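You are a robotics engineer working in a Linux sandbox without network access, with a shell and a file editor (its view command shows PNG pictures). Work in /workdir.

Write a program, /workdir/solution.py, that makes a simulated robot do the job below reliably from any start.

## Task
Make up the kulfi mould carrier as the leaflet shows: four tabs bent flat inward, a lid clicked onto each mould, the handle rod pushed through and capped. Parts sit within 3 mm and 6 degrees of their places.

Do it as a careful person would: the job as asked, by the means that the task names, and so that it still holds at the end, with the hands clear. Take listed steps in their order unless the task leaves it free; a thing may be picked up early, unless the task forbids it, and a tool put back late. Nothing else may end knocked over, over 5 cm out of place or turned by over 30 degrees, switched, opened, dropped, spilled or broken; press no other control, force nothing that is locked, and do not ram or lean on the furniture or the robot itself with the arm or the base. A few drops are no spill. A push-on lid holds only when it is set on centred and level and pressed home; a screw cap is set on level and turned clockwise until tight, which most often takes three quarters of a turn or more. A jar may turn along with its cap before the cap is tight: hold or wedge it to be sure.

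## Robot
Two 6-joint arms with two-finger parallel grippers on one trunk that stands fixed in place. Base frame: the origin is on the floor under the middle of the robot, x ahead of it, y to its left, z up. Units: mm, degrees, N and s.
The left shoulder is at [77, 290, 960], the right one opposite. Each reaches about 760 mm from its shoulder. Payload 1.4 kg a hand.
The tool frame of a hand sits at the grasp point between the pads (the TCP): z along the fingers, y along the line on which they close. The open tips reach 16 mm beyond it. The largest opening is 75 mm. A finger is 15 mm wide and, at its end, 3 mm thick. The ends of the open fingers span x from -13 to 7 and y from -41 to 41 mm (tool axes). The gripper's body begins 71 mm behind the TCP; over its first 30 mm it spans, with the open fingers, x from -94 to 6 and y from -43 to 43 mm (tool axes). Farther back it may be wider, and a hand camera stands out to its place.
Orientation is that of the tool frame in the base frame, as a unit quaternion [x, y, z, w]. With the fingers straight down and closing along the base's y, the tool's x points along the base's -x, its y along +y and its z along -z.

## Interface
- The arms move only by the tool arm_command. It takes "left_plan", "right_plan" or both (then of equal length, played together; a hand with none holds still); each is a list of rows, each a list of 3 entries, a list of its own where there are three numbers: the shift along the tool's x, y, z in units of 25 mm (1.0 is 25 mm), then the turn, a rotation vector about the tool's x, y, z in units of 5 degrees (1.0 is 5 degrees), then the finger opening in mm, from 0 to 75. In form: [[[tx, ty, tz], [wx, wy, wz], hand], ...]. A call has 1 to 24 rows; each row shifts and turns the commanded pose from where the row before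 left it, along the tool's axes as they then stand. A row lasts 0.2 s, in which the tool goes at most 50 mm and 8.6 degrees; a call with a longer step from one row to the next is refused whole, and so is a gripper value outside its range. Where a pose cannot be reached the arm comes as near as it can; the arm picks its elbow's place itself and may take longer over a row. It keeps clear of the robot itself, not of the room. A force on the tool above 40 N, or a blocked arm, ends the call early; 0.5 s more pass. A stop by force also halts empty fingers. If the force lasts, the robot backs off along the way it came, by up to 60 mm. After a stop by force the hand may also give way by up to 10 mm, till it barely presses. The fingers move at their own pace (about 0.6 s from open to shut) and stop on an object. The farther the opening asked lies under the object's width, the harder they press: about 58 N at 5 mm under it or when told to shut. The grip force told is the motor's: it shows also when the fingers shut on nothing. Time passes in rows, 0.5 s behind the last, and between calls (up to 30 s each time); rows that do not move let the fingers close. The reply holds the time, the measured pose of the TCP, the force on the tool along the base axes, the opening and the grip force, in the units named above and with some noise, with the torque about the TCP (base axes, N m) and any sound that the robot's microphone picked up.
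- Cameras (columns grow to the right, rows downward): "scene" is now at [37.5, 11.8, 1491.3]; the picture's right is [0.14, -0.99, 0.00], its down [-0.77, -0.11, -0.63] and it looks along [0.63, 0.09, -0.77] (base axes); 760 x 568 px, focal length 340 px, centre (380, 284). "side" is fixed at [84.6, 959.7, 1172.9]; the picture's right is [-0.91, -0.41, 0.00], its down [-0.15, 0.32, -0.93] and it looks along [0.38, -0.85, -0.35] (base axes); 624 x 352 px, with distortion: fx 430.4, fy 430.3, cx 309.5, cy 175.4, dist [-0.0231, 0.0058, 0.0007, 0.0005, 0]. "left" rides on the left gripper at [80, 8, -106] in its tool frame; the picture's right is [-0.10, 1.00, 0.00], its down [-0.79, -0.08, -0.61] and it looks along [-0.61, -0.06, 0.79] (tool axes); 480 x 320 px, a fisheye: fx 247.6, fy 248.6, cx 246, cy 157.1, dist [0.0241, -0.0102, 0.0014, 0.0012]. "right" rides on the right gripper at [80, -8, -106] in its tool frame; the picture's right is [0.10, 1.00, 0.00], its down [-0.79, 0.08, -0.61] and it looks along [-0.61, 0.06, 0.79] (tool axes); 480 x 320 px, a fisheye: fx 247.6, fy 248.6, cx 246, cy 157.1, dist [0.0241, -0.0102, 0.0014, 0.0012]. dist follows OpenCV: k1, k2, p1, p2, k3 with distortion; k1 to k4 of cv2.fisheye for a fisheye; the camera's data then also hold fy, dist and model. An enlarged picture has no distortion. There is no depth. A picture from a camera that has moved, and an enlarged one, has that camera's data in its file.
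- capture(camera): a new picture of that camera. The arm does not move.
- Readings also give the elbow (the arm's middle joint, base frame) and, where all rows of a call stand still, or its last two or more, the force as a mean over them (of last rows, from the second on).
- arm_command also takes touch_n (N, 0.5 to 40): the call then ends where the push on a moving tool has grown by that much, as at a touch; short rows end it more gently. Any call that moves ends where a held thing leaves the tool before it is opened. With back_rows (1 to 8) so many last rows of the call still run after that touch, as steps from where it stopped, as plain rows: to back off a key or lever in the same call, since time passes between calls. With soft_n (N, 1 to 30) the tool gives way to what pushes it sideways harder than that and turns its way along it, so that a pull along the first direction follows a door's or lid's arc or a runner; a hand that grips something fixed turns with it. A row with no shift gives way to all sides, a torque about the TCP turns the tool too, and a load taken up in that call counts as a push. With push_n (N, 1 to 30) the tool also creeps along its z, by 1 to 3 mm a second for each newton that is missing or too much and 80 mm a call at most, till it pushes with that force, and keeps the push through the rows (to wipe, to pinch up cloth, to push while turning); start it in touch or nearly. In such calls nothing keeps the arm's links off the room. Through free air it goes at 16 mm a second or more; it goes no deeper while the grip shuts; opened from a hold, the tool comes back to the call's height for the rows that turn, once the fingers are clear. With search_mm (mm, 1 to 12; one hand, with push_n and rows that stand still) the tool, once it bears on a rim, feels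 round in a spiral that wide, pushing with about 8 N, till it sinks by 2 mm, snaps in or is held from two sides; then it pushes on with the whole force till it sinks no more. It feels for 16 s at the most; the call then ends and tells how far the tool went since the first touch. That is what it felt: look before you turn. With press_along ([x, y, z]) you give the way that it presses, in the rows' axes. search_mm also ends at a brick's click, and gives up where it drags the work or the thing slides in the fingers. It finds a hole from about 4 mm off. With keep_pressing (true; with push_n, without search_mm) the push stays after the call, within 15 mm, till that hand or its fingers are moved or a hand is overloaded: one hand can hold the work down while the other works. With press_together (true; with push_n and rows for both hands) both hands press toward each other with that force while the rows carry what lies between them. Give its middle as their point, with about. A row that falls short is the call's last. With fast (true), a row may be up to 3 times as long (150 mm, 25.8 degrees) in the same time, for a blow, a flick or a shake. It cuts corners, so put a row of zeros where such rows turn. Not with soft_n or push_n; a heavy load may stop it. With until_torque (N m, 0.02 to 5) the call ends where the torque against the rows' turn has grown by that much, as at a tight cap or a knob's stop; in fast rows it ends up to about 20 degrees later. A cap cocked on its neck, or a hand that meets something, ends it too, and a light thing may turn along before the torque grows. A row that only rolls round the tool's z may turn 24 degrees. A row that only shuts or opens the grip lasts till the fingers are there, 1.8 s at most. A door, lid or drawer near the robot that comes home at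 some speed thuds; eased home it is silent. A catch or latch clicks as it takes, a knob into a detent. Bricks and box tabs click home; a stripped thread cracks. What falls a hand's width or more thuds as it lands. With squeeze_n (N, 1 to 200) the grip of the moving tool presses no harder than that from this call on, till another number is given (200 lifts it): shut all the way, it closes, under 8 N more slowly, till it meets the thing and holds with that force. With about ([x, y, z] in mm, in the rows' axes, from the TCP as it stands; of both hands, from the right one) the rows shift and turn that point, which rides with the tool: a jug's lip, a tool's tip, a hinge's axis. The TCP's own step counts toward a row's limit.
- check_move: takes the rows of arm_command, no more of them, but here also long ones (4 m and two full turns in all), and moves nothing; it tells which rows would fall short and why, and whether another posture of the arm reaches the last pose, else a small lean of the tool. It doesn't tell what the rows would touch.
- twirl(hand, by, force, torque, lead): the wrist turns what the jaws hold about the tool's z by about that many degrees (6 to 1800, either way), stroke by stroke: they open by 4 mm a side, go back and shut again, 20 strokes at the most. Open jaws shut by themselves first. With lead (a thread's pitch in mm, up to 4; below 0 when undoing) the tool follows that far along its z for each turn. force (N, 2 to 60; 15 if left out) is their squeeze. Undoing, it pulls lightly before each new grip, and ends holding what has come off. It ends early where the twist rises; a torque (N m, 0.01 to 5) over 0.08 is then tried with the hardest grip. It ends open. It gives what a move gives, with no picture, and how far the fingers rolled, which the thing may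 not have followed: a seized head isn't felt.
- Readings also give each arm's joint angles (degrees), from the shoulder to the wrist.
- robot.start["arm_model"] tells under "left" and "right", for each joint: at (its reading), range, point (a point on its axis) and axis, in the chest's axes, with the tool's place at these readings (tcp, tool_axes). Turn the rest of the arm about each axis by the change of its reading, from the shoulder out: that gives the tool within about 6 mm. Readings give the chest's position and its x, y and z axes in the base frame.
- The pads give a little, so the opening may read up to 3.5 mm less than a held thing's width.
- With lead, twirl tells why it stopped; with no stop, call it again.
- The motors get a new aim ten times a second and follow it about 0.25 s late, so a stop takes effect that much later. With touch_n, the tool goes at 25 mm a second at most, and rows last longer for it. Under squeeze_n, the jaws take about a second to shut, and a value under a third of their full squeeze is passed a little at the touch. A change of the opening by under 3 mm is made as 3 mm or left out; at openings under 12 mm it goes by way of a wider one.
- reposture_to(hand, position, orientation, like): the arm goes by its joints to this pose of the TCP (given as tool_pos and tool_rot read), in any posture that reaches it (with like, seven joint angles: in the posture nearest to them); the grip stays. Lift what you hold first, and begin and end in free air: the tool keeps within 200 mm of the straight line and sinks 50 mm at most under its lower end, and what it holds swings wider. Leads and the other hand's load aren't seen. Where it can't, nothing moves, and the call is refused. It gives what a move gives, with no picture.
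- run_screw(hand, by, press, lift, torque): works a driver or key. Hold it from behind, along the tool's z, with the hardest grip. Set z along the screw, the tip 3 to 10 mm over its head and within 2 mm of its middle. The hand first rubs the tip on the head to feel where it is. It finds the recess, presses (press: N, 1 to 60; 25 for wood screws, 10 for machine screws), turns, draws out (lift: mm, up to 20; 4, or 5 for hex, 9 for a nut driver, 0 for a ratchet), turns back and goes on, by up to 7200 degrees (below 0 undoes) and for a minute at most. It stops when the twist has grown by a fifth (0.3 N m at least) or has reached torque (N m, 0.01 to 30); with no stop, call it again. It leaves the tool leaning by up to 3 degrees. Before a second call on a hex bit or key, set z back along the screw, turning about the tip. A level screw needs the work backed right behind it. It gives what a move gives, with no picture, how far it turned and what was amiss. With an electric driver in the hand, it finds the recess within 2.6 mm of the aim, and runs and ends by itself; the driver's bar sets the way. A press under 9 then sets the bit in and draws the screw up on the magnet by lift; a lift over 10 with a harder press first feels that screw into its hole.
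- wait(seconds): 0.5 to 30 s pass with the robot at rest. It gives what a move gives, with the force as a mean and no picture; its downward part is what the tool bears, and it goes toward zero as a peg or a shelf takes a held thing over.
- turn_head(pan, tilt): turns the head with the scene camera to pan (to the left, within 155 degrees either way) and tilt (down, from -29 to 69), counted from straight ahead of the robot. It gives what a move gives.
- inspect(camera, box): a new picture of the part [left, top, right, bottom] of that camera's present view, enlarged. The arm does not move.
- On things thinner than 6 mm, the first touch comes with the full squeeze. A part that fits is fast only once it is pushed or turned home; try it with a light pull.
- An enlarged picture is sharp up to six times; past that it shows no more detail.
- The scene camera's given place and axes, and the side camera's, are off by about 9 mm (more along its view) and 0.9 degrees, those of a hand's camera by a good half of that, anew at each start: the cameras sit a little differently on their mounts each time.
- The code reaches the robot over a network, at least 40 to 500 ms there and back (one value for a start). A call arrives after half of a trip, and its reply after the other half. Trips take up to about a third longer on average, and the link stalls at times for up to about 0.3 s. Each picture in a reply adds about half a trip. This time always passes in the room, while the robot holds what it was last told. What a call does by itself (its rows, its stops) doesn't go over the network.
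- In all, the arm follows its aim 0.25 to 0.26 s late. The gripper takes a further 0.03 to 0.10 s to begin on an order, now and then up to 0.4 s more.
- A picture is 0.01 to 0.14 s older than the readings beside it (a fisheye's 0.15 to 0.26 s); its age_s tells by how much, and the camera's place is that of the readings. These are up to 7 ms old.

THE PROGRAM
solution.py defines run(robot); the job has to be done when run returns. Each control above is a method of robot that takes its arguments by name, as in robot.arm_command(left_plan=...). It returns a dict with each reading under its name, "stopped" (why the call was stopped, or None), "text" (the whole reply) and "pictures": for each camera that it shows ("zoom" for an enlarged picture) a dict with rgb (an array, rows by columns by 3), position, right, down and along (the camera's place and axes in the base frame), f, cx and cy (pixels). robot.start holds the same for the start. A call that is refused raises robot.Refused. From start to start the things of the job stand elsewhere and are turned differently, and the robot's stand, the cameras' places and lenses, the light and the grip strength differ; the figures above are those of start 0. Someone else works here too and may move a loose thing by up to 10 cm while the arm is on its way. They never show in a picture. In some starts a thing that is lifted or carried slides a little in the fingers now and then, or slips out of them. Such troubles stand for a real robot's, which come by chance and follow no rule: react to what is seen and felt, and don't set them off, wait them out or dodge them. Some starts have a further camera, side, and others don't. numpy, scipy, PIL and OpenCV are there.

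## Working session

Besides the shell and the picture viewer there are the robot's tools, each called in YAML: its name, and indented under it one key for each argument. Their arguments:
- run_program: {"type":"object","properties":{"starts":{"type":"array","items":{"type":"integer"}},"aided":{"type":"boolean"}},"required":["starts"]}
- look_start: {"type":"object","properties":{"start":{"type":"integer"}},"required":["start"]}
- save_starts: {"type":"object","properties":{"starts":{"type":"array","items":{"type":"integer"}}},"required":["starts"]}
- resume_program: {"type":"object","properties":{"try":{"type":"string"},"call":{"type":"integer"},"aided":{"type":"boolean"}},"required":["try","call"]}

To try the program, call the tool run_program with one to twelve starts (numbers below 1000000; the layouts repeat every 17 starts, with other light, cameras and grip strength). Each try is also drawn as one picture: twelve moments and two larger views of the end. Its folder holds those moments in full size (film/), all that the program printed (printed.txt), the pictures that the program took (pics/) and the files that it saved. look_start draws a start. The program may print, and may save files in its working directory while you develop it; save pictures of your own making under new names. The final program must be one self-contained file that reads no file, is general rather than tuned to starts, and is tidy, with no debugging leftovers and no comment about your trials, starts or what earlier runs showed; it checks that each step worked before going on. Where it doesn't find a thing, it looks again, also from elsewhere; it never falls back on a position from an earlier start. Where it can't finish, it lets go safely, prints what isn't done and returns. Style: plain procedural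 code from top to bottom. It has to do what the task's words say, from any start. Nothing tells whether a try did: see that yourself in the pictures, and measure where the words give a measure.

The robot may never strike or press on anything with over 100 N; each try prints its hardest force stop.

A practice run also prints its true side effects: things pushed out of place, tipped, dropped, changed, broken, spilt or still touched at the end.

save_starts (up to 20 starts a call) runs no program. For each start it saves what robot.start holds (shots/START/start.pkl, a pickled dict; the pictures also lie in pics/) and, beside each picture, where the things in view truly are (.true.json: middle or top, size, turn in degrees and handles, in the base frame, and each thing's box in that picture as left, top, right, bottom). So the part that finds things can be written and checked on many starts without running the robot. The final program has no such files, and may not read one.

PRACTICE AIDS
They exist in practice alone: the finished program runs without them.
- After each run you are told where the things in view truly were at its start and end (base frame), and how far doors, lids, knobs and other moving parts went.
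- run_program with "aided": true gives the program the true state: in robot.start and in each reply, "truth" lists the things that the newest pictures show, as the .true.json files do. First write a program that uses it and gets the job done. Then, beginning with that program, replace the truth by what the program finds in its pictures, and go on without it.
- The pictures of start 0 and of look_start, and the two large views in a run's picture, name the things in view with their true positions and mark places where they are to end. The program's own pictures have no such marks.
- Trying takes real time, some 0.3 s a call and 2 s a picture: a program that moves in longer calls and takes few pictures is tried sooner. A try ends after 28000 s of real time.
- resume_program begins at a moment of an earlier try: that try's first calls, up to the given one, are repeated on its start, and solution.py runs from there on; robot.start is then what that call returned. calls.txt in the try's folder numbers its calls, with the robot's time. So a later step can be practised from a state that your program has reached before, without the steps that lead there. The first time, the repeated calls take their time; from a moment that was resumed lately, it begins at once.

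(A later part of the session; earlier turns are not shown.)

```bash
cd /workdir/dev; grep -n "^def " job.py; cat final.py
```

```text
5:def distance_to(things, kind, pose, most):
9:def finished_carrier(spot):
14:def free_places(w, thing):
30:def plan_aside(w, thing, suits=None):
45:def plan_drag(w, arm, lid):
70:def drag_nearer(w, plan):
88:def clear_away(w, things, suits=None):
103:def choose_spot(w):
117:def crowding(w, spot):
126:def shut_in(w, spot):
138:def place_pan(w):
162:def attach(w, thing, seat):
170:def follow_plate(w):
176:def look_at_carrier(w, arm):
185:def find_carrier(w):
209:def join_plate(w):
218:def feel_for_slots(w, arm, T, along):
229:def fit_plate(w):
269:def set_bend(w, tab, angle):
274:def bent(tab, angle):
279:def fingertips_at(R, point):
284:def tab_approach(tab, G, lean):
289:def plan_twist(w, arm, tab):
307:def twist_tab(w, tab):
329:def plan_poke(w, arm, spot, without):
341:def poke(w, spot, without, clear, force):
361:def flatten_tab(w, tab):
367:def seen_bend(view, camera, tab):
376:def bend_tabs(w):
400:def rod_seat(w):
406:def cap_seat(w):
410:def seated(w, kind, seat):
414:def leaning(pose, off):
419:def seen_at(w, view, kind, seat):
439:def review(w):
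461:def confirm(w):
468:def next_carry(w, kind, seats):
491:def set_mould(w, plan):
512:def empty_seats(w, kind, seats):
516:def set_moulds(w):
523:def press_lid(w, plan):
546:def press_lids(w):
559:def watch(w, arm, eye, axis):
576:def changes(view, before):
584:def with_end_moved(arm, change):
593:def front_end(kind, pose, eye, tone):
605:def camera_on_plate(view, camera, plate, blockers):
614:def lattice(spans, step):
618:def camera_on_tip(view, camera, rod, blockers):
629:def end_shift(arm, views, blockers, far):
647:def sight_load(w, arm, watcher, target, far, before=None):
670:def steer_rod(w, arm, T, pivot, across, step):
680:def slide_rod(w, arm, far, step):
684:def thread_eye(w, arm, watcher, seat, depth, before):
722:def push_rod(w):
757:def back_rod(w, arm):
776:def press_cap(w):
import ast,re,sys,builtins,symtable
src=''.join(open('/workdir/dev/%s.py'%m).read() for m in 'head base shape see survey arm plan steps job main'.split())
tree=ast.parse(src);cut=set()
for n in ast.walk(tree):
    for field in ('body','orelse'):
        b=getattr(n,field,None)
        if isinstance(b,list) and b:
            logs=[s for s in b if isinstance(s,ast.Expr) and isinstance(s.value,ast.Call) and getattr(s.value.func,'id','')=='log']
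            assert len(logs)<len(b),n.lineno
            for s in logs: cut|=set(range(s.lineno,s.end_lineno+1))
out=''.join(l for i,l in enumerate(src.splitlines(True),1) if i not in cut)
out=re.sub(r'\n{4,}','\n\n\n',out)
open(sys.argv[1] if len(sys.argv)>1 else '/workdir/dev/clean.py','w').write(out)
tree=ast.parse(out)
loads=[n.id for n in ast.walk(tree) if isinstance(n,ast.Name) and isinstance(n.ctx,ast.Load)]
tops=[]
for n in tree.body:
    if isinstance(n,(ast.FunctionDef,ast.ClassDef)): tops.append(n.name)
    elif isinstance(n,ast.Assign): tops+=[x.id for t in n.targets for x in ast.walk(t) if isinstance(x,ast.Name) and isinstance(x.ctx,ast.Store)]
    elif isinstance(n,(ast.Import,ast.ImportFrom)): tops+=[a.asname or a.name for a in n.names]
print('unused top:',[t for t in tops if t not in loads and t!='run'],'twice:',{t for t in tops if tops.count(t)>1})
def walk(t):
    for s in t.get_symbols():
        if s.is_global() and s.get_name() not in tops and not hasattr(builtins,s.get_name()) and s.is_referenced(): print('undefined',t.get_name(),s.get_name())
    for c in t.get_children(): walk(c)
walk(symtable.symtable(out,'x','exec'))
for f in [n for n in ast.walk(tree) if isinstance(n,ast.FunctionDef)]:
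    L={n.id for n in ast.walk(f) if isinstance(n,ast.Name) and isinstance(n.ctx,ast.Load)}
    S={n.id for n in ast.walk(f) if isinstance(n,ast.Name) and isinstance(n.ctx,ast.Store)}|{a.arg for a in f.args.args}
    if S-L-{'_'}: print('unused in',f.name,S-L-{'_'})
keys=set(re.findall(r'"([a-z_ ]+)"',out))
print('keys used once:',[k for k in keys if out.count('"%s"'%k)==1 and k.replace(' ','_')+'=' not in out and len(k)<16])
print(len(out.splitlines()),'lines; longest',max(map(len,out.splitlines())),'; over 140:',sum(len(l)>140 for l in out.splitlines()))
```

```bash
cd /workdir/dev; sed -n 398,560p job.py; cat main.py; cat head.py
```

```text
def rod_seat(w):
    """Where the rod ends up in the plate's frame, with its head to the left."""
    s = np.sign(one(w, "plate")["pose"][1, 0])
    return frame(turn([0, 0, 90 + 90 * s]) @ turn([0, 90, 0]), (s * (EAR + 1), 0, EYE))


def cap_seat(w):
    return rod_seat(w) @ frame(None, (0, 0, 2 * EAR + 3))


def seated(w, kind, seat):
    return next((t for t in all_of(w, kind) if "seat" in t and gap(t["seat"], seat)[0] < 22), None)


def leaning(pose, off):
    """The pose of a seated mould if it leant in its hole so that its mouth were off by off."""
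    return swung(pose, apply(pose, (0, 0, DECK - 2)), np.degrees(np.cross(UP, off)) / (MOULD_HEIGHT - DECK + 2))


def seen_at(w, view, kind, seat):
    """How far off a seat, along the seat's axes, a picture from the head shows a part of a kind. None if it shows none there."""
    plate, known, level = one(w, "plate"), seated(w, kind, seat), kind in ("rod", "cap")
    pose = plate["pose"] @ seat
    guesses = [{"kind": kind, "pose": pose}]
    blockers = [t for t in w["things"] if "seat" in t and t is not known] + [plate] + in_the_way(w)
    if kind == "mould":
        aside = dict(guesses[0])
        slide(view, w["head"], aside, 12 * np.eye(3)[:2], blockers)
        guesses.append({"kind": kind, "pose": leaning(pose, (aside["pose"] - pose)[:3, 3])})
    spread, reaches = ([0.3, 1.5, 6, 0.5, 0.1, 0.1], (8, 6, 4, 3, 2, 1)) if level else ([2, 2, 0.1, 0.01, 0.01, 0.01], (4, 3, 2, 1.5, 1))
    for guess in guesses:
        adjust([view], w["head"], STILL, [(guess, spread)], blockers, reaches)
    thing = max(guesses, key=lambda t: t["match"])
    off = apply(inv(pose), middle_of(thing)) - MIDDLES[kind]
    near = np.hypot(*off[:2]) < {"mould": 15, "lid": 7}.get(kind, 4.5)
    log("seat", kind, near, "%.2f/%d" % (thing["match"], thing["seen"]), off)
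    return off if near and thing["match"] > 0.62 and (kind == "rod" or has_its_colour([view], w["head"], thing, blockers)) else None


def review(w):
    """Checks from the head which parts sit on the carrier. Returns the kinds of those that don't sit as they were thought to."""
    park_both(w)
    view, plate, amiss = find_carrier(w), one(w, "plate"), []
    for thing in loose(w, "mould", "lid", "cap", "rod"):
        if thing["pose"][2, 3] > TABLE + DECK or within_carrier(w, thing):
            drop(w, thing)
    places = [("rod", rod_seat(w)), ("cap", cap_seat(w))] + [("lid", s) for s in LID_SEATS] + [("mould", s) for s in MOULD_SEATS]
    for kind, seat in places:
        known = seated(w, kind, seat)
        covered = kind == "mould" and seated(w, "lid", shifted(seat, 77 * UP))
        if (known or missing(w, kind) > 0) and not covered:
            off = seen_at(w, view, kind, seat)
            drop(w, known)
            if off is not None and kind == "mould" and np.hypot(*off[:2]) > 4:
                w["things"].append({"kind": kind, "pose": plate["pose"] @ leaning(seat, off), "lift": 68})
            elif off is not None:
                attach(w, known or {"kind": kind, "fast": kind in ("mould", "rod")}, seat @ frame(None, off))
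            amiss += [kind] if known and not seated(w, kind, seat) else []
    return amiss


def confirm(w):
    for kind in review(w):
        raise Trouble("a %s does not sit in its place" % kind)


# ---------------------------------------------------------------- moulds and lids

def next_carry(w, kind, seats):
    """A plan to bring a loose thing of a kind to the one of seats that is farthest from the right arm."""
    plate, right = one(w, "plate"), w["arms"]["right"]
    if not loose(w, kind):
        raise Trouble("a %s is missing" % kind)
    seat = max(seats, key=lambda s: reach_of(right, plate["pose"] @ s))
    goal, under = plate["pose"] @ seat, [seated(w, "mould", shifted(seat, -77 * UP))]
    for _ in range(4):
        plan = best_plan(plan_carry(w, arm, t, [goal], under) for t in loose(w, kind) for arm in w["arms"].values())
        if plan["merit"] > -4:
            return plan

        def suits(P):
            arms = [arm for arm in w["arms"].values() if reach_of(arm, P) < 600]
            return any(plan_carry(w, arm, {"kind": kind, "pose": P}, [goal], under)["merit"] > max(plan["merit"] + 2, -4) for arm in arms)

        if not clear_away(w, loose(w, kind)[:3], suits):
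            if plan["merit"] > POOR:
                return plan
            break
    raise Trouble("no way to bring a %s to the carrier" % kind)


def set_mould(w, plan):
    arm, mould, plate = plan["arm"], plan["thing"], one(w, "plate")
    seat = inv(plate["pose"]) @ plan["goal"]
    take(w, plan)
    travel(w, arm, shifted(hand_for(arm, plate["pose"] @ seat), 70 * UP))
    for _ in range(4):
        look_at_carrier(w, arm)
        T = hand_for(arm, plate["pose"] @ seat)
        if enter(w, arm, T, (56, 50, 44, 36)):
            break
        log("mould caught", difference(hand_pose(arm), T))
        bear(w, arm, [wound_up(arm, shifted(T, 70 * UP))])
    else:
        raise Trouble("a mould does not go into its hole")
    glide(w, arm, shifted(T, 18 * UP), 6.0)
    glide(w, arm, shifted(T, -1 * UP), 5.0)
    log("mould down", difference(hand_pose(arm), T))
    let_go(w, arm, plate["pose"] @ seat)
    attach(w, mould, seat)


def empty_seats(w, kind, seats):
    return [s for s in seats if not seated(w, kind, s)]


def set_moulds(w):
    while empty_seats(w, "mould", MOULD_SEATS):
        set_mould(w, next_carry(w, "mould", empty_seats(w, "mould", MOULD_SEATS)))
        if not empty_seats(w, "mould", MOULD_SEATS):
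            confirm(w)


def press_lid(w, plan):
    arm, lid, plate = plan["arm"], plan["thing"], one(w, "plate")
    seat = inv(plate["pose"]) @ plan["goal"]
    mould = seated(w, "mould", shifted(seat, -77 * UP))
    take(w, plan)
    travel(w, arm, shifted(hand_for(arm, plate["pose"] @ seat), 35 * UP))
    w["heard"] = ""
    for _ in range(4):
        look_at_carrier(w, arm)
        T, middle = hand_for(arm, plate["pose"] @ seat), apply(plate["pose"] @ seat, (0, 0, 6))
        mouth = shifted(T, 0.8 * (mould["pose"][:3, 3] - middle) * [1, 1, 0])
        enter(w, arm, mouth, (15, 10, 6))
        if bear_in(w, arm, mouth, middle, UP, 4):
            break
        bear(w, arm, [wound_up(arm, shifted(T, 28 * UP))])
    else:
        raise Trouble("a lid does not go onto its mould")
    lid["fast"] = any(pulse(w, [(arm, T, -force * UP, middle)]) for force in (21, 25))
    log("lid pressed", lid["fast"], difference(hand_pose(arm), T))
    let_go(w, arm, plate["pose"] @ seat)
    attach(w, lid, seat)


def press_lids(w):
    while empty_seats(w, "lid", LID_SEATS):
        press_lid(w, next_carry(w, "lid", empty_seats(w, "lid", LID_SEATS)))
        if not empty_seats(w, "lid", LID_SEATS):
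            confirm(w)
    for lid in all_of(w, "lid"):
        if not lid["fast"] and not lid.get("poked"):
            lid["fast"] = any(poke(w, shifted(lid["pose"], LID_HEIGHT * UP), [lid], 12, force) for force in (28, 34))
            lid["poked"] = True


# ---------------------------------------------------------------- the rod and its cap

def watch(w, arm, eye, axis):
    """Brings a hand's camera to where it sees an eye from low down, clear of the head's view. Returns its picture without the rod."""


# ---------------------------------------------------------------- when something has gone amiss

def back_out(w, arm):
    """Takes a hand back the way it came, to where it last stood in free air."""
    if arm["load"] and not still_held(arm):
        arm["load"] = None
    if not arm["load"] and arm["grip"] < 16 and arm["width"] > 0.5:
        grip(w, arm, arm["width"] + 8)
    if arm["hover"] is not None and gap(arm["hover"], hand_pose(arm))[0] > 8:
        glide(w, arm, arm["hover"], 8.0)


def shows(views, camera, thing, blockers):
    """Whether the pictures show a thing at or near its place; it is moved to fit."""
    seen = dict(thing)
    adjust(views, camera, STILL, [(seen, np.minimum(spread_of(thing), 4))], blockers, [5, 4, 3, 2, 1.5, 1.5])
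    if seen["match"] > 0.6:
        thing["pose"] = seen["pose"]
    return seen["match"] > 0.6 or seen["seen"] < 10


def all_found(w):
    return all(missing(w, kind) <= 0 for kind in COUNTS)


def search_by_hand(w):
    """Looks for missing parts with the hands' cameras, from above each stretch of the table."""
    for side, y, roll in (("left", 160, 70), ("left", 330, 0), ("left", 470, 0), ("right", -10, -70), ("right", -190, 0)):
        arm = w["arms"][side]
        T = frame(hand_axes(np.degrees(np.arctan2(y - 300 * SIDES[side], 380)), 8, roll), (440, y, 985))
        if not all_found(w) and hand_room(arm, solids_of(w["things"]), T, hand_skin(75)) > 15:
            park(w, other_arm(w, arm))
            travel(w, arm, T, 75)
            view = look(w, arm)
            add_found(w, [view], hand_camera(arm), (WORK_AREA[0], (y - 220, y + 220)), [hand_body(arm)])
    park_both(w)


def find_pan_and_plate(w, views):
    for kind in ("pan", "plate"):
        known = one(w, kind)
        if not (known and shows(views, w["head"], known, w["things"] + in_the_way(w))):
            drop(w, known)
            w["things"] += [t for t in [find_large(views, w["head"], kind, WORK_AREA, w["things"] + in_the_way(w))] if t]


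def survey_again(w):
    """Brings all that is known of the table up to date."""
    park_both(w)
    views, arms = head_tiles(w), in_the_way(w)
    if carrier_built(w):
        review(w)
        for cover in all_of(w, "cover"):
            others = [t for t in w["things"] if t is not cover]
            cover.update(find_large(views, w["head"], "stand", around(cover["pose"], 110), others + arms) or {})
    else:
        find_pan_and_plate(w, views)
    for thing in loose(w, "mould", "lid", "cap", "rod"):
        if not shows(views, w["head"], thing, w["things"] + arms):
            drop(w, thing)
    add_found(w, views, w["head"], WORK_AREA, arms)
    settle(w)
    search_by_hand(w)
    while missing(w, "mould") > 0 and (mould := find_fallen_mould(views, w["head"], w["things"], arms)):
        w["things"].append(mould)
    log("surveyed", {k: missing(w, k) for k in COUNTS if missing(w, k)}, [(t["match"], t["pose"][:3, 3]) for t in loose(w, "mould") if lying(t)])


def free_hands(w):
    """Backs both hands out of the work, sets down what they hold and takes them clear."""
    note_reading(w, w["robot"].wait(seconds=1))
    for arm in w["arms"].values():
        back_out(w, arm)
    for arm in w["arms"].values():
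        if arm["load"]:
            park(w, other_arm(w, arm))
            again, arm["load"]["put back"] = "put back" in arm["load"], True
            set_down(w, arm, arm["load"]["home"], again)
    park_both(w)


# ---------------------------------------------------------------- the job

def get_ready(w):
    if "front" not in w:
        first_survey(w)
        log("first", {k: missing(w, k) for k in COUNTS if missing(w, k)})
    for arm in w["arms"].values():
        if not arm["calibrated"]:
            calibrate(w, arm)
            park(w, arm)
    for kind in ("pan", "plate"):
        if missing(w, kind):
            raise Trouble("the %s is not to be seen" % kind)


def take_stock(w):
    """Looks over the table once the plate has uncovered its stand."""
    if "stock" not in w:
        survey_again(w)
        w["stock"] = True


def left_to_do(w):
    def count(kind):
        return sum("seat" in t and t.get("fast", kind in ("pan", "mould", "rod")) for t in all_of(w, kind))

    steps = [("plate over the tabs", "pan", 1), ("tabs bent flat", "tab", 4), ("moulds in the holes", "mould", 6),
             ("lids clicked on", "lid", 6), ("rod through the eyes", "rod", 1), ("cap clicked on", "cap", 1)]
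    return ["%s (%d of %d)" % (name, count(kind), wanted) for name, kind, wanted in steps if count(kind) < wanted]


def run(robot):
    w, troubles = new_world(robot), []
    while len(troubles) < 24 and all(troubles.count(t) < 6 for t in troubles):
        try:
            if troubles:
                free_hands(w)
            if troubles and "front" in w:
                survey_again(w)
            for step in (get_ready, place_pan, fit_plate, bend_tabs, take_stock, set_moulds, press_lids, push_rod, press_cap):
                step(w)
            break
        except Exception as trouble:
            log("TROUBLE", trouble, _where(trouble))
            print("Taking stock, because %s." % trouble)
            troubles.append((str(trouble), left_to_do(w)))
    for _ in range(3):
        try:
            free_hands(w)
            break
        except Exception as trouble:
            print("The hands are not clear yet, because %s." % trouble)
    print("Not done: %s." % "; ".join(left_to_do(w)) if left_to_do(w) else "The carrier is made up.")
"""Makes up the kulfi mould carrier: plate over the tabs, tabs bent flat, moulds, lids, rod and cap.

The parts are found by fitting their outlines to pictures from the head and the hands. The same fits measure where a hand
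truly is and how it holds a part. Each step is checked; after a mishap the table is surveyed anew and the work goes on.
Lengths are in mm, angles in degrees, forces in N; a pose is a 4 x 4 matrix in the base frame. All state is in the dict w."""
```

```bash
cd /workdir/dev; grep -n "^def " plan.py steps.py; sed -n '/^def bear(/,/^def travel/p' plan.py | head -150
```

```text
plan.py:5:def skin(pieces, spacing):
plan.py:25:def hand_skin(width):
plan.py:30:def placed(T, points):
plan.py:34:def link_balls(side, q):
plan.py:41:def solids_of(things, without=()):
plan.py:47:def other_arm(w, arm):
plan.py:51:def obstacles(w, arm, without=()):
plan.py:59:def room_for(field, points, most=30.0):
plan.py:70:def reach_of(arm, pose):
plan.py:74:def joints_to(arm, T, margin=1.0):
plan.py:83:def hand_room(arm, field, T, points, most=30.0):
plan.py:92:def moving_skin(arm):
plan.py:106:def note_reading(w, reply):
plan.py:113:def cut_to_rows(moves):
plan.py:120:def plans_for(moves):
plan.py:128:def in_reach(w, moves):
plan.py:132:def regain_aim(w, arm):
plan.py:139:def send(w, moves):
plan.py:160:def still_held(arm):
plan.py:165:def play(w, arm, poses):
plan.py:173:def motors_for(arm, T):
plan.py:180:def eased(count):
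plan.py:185:def glide(w, arm, T, step=10.0):
plan.py:193:def draw_back(w, arm, way):
plan.py:199:def note_hang(arm):
plan.py:204:def working_point(arm):
plan.py:209:def way_to(arm, T):
plan.py:213:def arrive(w, arm, T, across=0.7, along=1.5, step=10.0, back=UP):
plan.py:233:def short_of(arm, T, back=UP):
plan.py:237:def enter(w, arm, T, stops, back=UP):
plan.py:248:def wound_up(arm, T, force=(0, 0, 0), point=None):
plan.py:259:def bear(w, arm, aims, step=5.0):
plan.py:269:def feel_round(w, arm, T, point, back):
plan.py:276:def bear_in(w, arm, T, point, back, within):
plan.py:287:def pulse(w, pushes):
plan.py:299:def relax(w, arm):
plan.py:304:def grip(w, arm, width):
plan.py:309:def raised(arm, T, top, radius):
plan.py:319:def joint_path(arm, corners):
plan.py:328:def shortest_way(arm, corners, spare):
plan.py:355:def travel(w, arm, T, width=None):
plan.py:387:def park(w, arm):
steps.py:8:def all_of(w, kind):
steps.py:12:def one(w, kind):
steps.py:16:def loose(w, *kinds):
steps.py:20:def carrier_built(w):
steps.py:24:def drop(w, thing):
steps.py:28:def pixel_box(view, camera, points, least):
steps.py:36:def cloud(points, radius):
steps.py:40:def head_zoom(w, points):
steps.py:44:def head_tiles(w):
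steps.py:49:def hand_zoom(w, arm, box_):
steps.py:53:def hand_view(w, arm):
steps.py:57:def look(w, arm, focus=()):
steps.py:67:def arm_body(arm):
steps.py:75:def in_the_way(w):
steps.py:80:def head_look(w, focus, far=0):
steps.py:91:def park_both(w):
steps.py:96:def around(pose, far):
steps.py:100:def missing(w, kind):
steps.py:104:def within_carrier(w, thing):
steps.py:108:def add_found(w, views, camera, area, blockers):
steps.py:119:def settle(w):
steps.py:132:def first_survey(w):
steps.py:152:def calibrate(w, arm):
steps.py:169:def new_world(robot):
steps.py:184:def tip_grasp(azimuth, tilt, point, depth):
steps.py:191:def grasps(kind, fine=False):
steps.py:208:def spun(T, angle):
steps.py:212:def strain_of(arm, poses):
steps.py:220:def merit(arm, field, poses, points, beat=POOR):
steps.py:231:def above(T, heights, back=UP):
steps.py:235:def best_spin(arm, field, poses, G, spins, width, heights, beat=POOR, back=UP):
steps.py:249:def plan_carry(w, arm, thing, goals, under=(), back=UP):
steps.py:268:def best_plan(plans):
steps.py:272:def fit_despite_glare(w, arm, view, thing, pose):
steps.py:283:def hover_over(w, arm, thing, T, width):
steps.py:297:def take(w, plan):
steps.py:318:def hand_for(arm, pose):
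steps.py:322:def let_go(w, arm, pose, back=UP):
steps.py:334:def standing_at(arm, goal):
steps.py:341:def set_down(w, arm, goal, anyway=False):
def bear(w, arm, aims, step=5.0):
    """Takes the command through aims, wherever the hand itself is held up."""
    poses = [arm["aim"]]
    for end in aims:
        far, wide = gap(poses[-1], end)
        count = int(max(far / step, wide / (0.4 * step))) + 1
        poses += [blend(poses[-1], end, (k + 1) / count) for k in range(count)]
    play(w, arm, poses[1:] + poses[-1:])


def feel_round(w, arm, T, point, back):
    """Bears lightly on the rim that holds the hand up short of T, and feels round in a spiral for the way in."""
    rest, u = shifted(T, (short_of(arm, T, back) - 2) * back), unit(np.cross(back, T[:3, 1]))
    turns = [(1.5 + k / 5, 0.75 * k) for k in range(19)] + [(0, 0)]
    play(w, arm, [wound_up(arm, shifted(rest, r * (np.cos(a) * u + np.sin(a) * np.cross(back, u))), -1.5 * back, point) for r, a in turns])


def bear_in(w, arm, T, point, back, within):
    """Bears the load lightly toward T, feeling for the way if it is held up. Returns whether it came within so many mm."""
    bear(w, arm, [wound_up(arm, T, -2.5 * back, point)])
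    log("bear in", way_to(arm, T))
    if short_of(arm, T, back) > within:
        feel_round(w, arm, T, point, back)
        bear(w, arm, [wound_up(arm, T, -2.5 * back, point)])
        log("felt round", way_to(arm, T))
    return short_of(arm, T, back) <= within


def pulse(w, pushes):
    """Presses and eases off again, for each of pushes: (arm, T, force, point). Returns whether something snapped in."""
    shares = [0.15, 0.28, 0.41, 0.54, 0.66, 0.77, 0.86, 0.94, 1, 1, 1, 1, 1, 0.87, 0.74, 0.61, 0.48, 0.35, 0.22, 0.12, 0.08, 0.08]
    for part in (1, 0.88, 0.76, 0.64, 0.52):
        moves = [(arm, [wound_up(arm, T, part * share * force, point) for share in shares]) for arm, T, force, point in pushes]
        if in_reach(w, moves):
            log("pulse", part)
            send(w, moves)
            break
    return "snap" in w["heard"] or "click" in w["heard"]


def relax(w, arm):
    """Takes the push off, and leaves the hand where it is."""
    bear(w, arm, [wound_up(arm, hand_pose(arm))], 12.0)


def grip(w, arm, width):
    arm["grip"] = width
    send(w, [(arm, [arm["aim"]] * 2)])


def raised(arm, T, top, radius):
    """Joint angles for T lifted to top, and drawn in to within radius of the shoulder or as far as its reach asks."""
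    inward = np.r_[np.array([60, 300 * SIDES[arm["side"]]]) - T[:2, 3], 0]
    for pull in np.arange(0, 200, 15) + max(0, np.linalg.norm(inward) - radius):
        q = joints_to(arm, shifted(T, max(0, top - T[2, 3]) * UP + pull * unit(inward)), 3.0)
        if q is not None:
            return q
    return None


def joint_path(arm, corners):
    path = []
    for a, b in zip(corners, corners[1:]):
        poses = [link_frames(arm["side"], a + t * (b - a))[-1] for t in np.linspace(0, 1, 9)]
        far, wide = np.max([gap(p, q) for p, q in zip(poses, poses[1:])], axis=0) * 8
        path += [a + t * (b - a) for t in eased(int(max(far / 31, wide / 6.2, 1.0)) + 1)]
    return path


def shortest_way(arm, corners, spare):
    """The quickest chain of corners from the first to the second along which spare, of joint angles, stays high enough."""
    poses = [link_frames(arm["side"], q)[-1] for q in corners]
    costs, known = np.array([[3 + max(np.array(gap(a, b)) / (31, 6.2)) for a in poses] for b in poses]), {}

    def leg(a, b):
        if (a, b) not in known:
            known[a, b] = np.inf
            for q in joint_path(arm, [corners[a], (corners[a] + corners[b]) / 2, corners[b]]):
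                known[a, b] = min(known[a, b], spare(q)) if known[a, b] > -10 else known[a, b]
        return known[a, b]

    for least in (0, -5, -10):
        cost = costs * [k < 2 or spare(q) > least for k, q in enumerate(corners)]
        while True:
            before, chain = dijkstra(cost, indices=0, return_predecessors=True)[1], [1]
            while chain[0] > 0:
                chain.insert(0, before[chain[0]])
            if chain[0] < 0:
                break
            blocked = next(((a, b) for a, b in zip(chain, chain[1:]) if leg(a, b) < least), None)
            if blocked is None:
                return [corners[k] for k in chain]
            cost[blocked] = 0
    raise Trouble("there is no free way for the %s arm" % arm["side"])


def travel(w, arm, T, width=None):
```

```bash
cd /workdir/dev; python final.py /workdir/solution.py; cp /workdir/solution.py old/040.py; grep -n "open(\|pickle\|log(\|import " /workdir/solution.py | head -20
```

```text
unused top: [] twice: set()
undefined top x
undefined top y
undefined top a
undefined top b
undefined top z
undefined top kind
keys used once: ['_plan', 'short', 'model', 'cap clicked on', 'snap', 'dist', 'finger', 'down', 'fisheye', '_tool_pos', 'lids clicked on', 'cx', 'tip', 'fy', 'tabs bent flat', 'cy', 'click', '_tool_rot']
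2456 lines; longest 153 ; over 140: 8
7:import numpy as np
8:import cv2
9:from scipy.sparse.csgraph import dijkstra
10:from scipy.spatial import ConvexHull
11:from scipy.spatial.transform import Rotation
376:    plain, g, s = strip[:, :-2] - strip[:, 2:], np.log(strip[:, :-2] / strip[:, 2:]), s[1:-1]
435:        image = cv2.GaussianBlur(np.log(view["soft"]), (0, 0), 0.8)
533:            values += list(np.log(sample(view["soft"], uv[None])[0] / usual) @ tone)
2088:    now, then, near = np.log(view["soft"]), np.log(before["soft"]), np.ones((5, 5))
```

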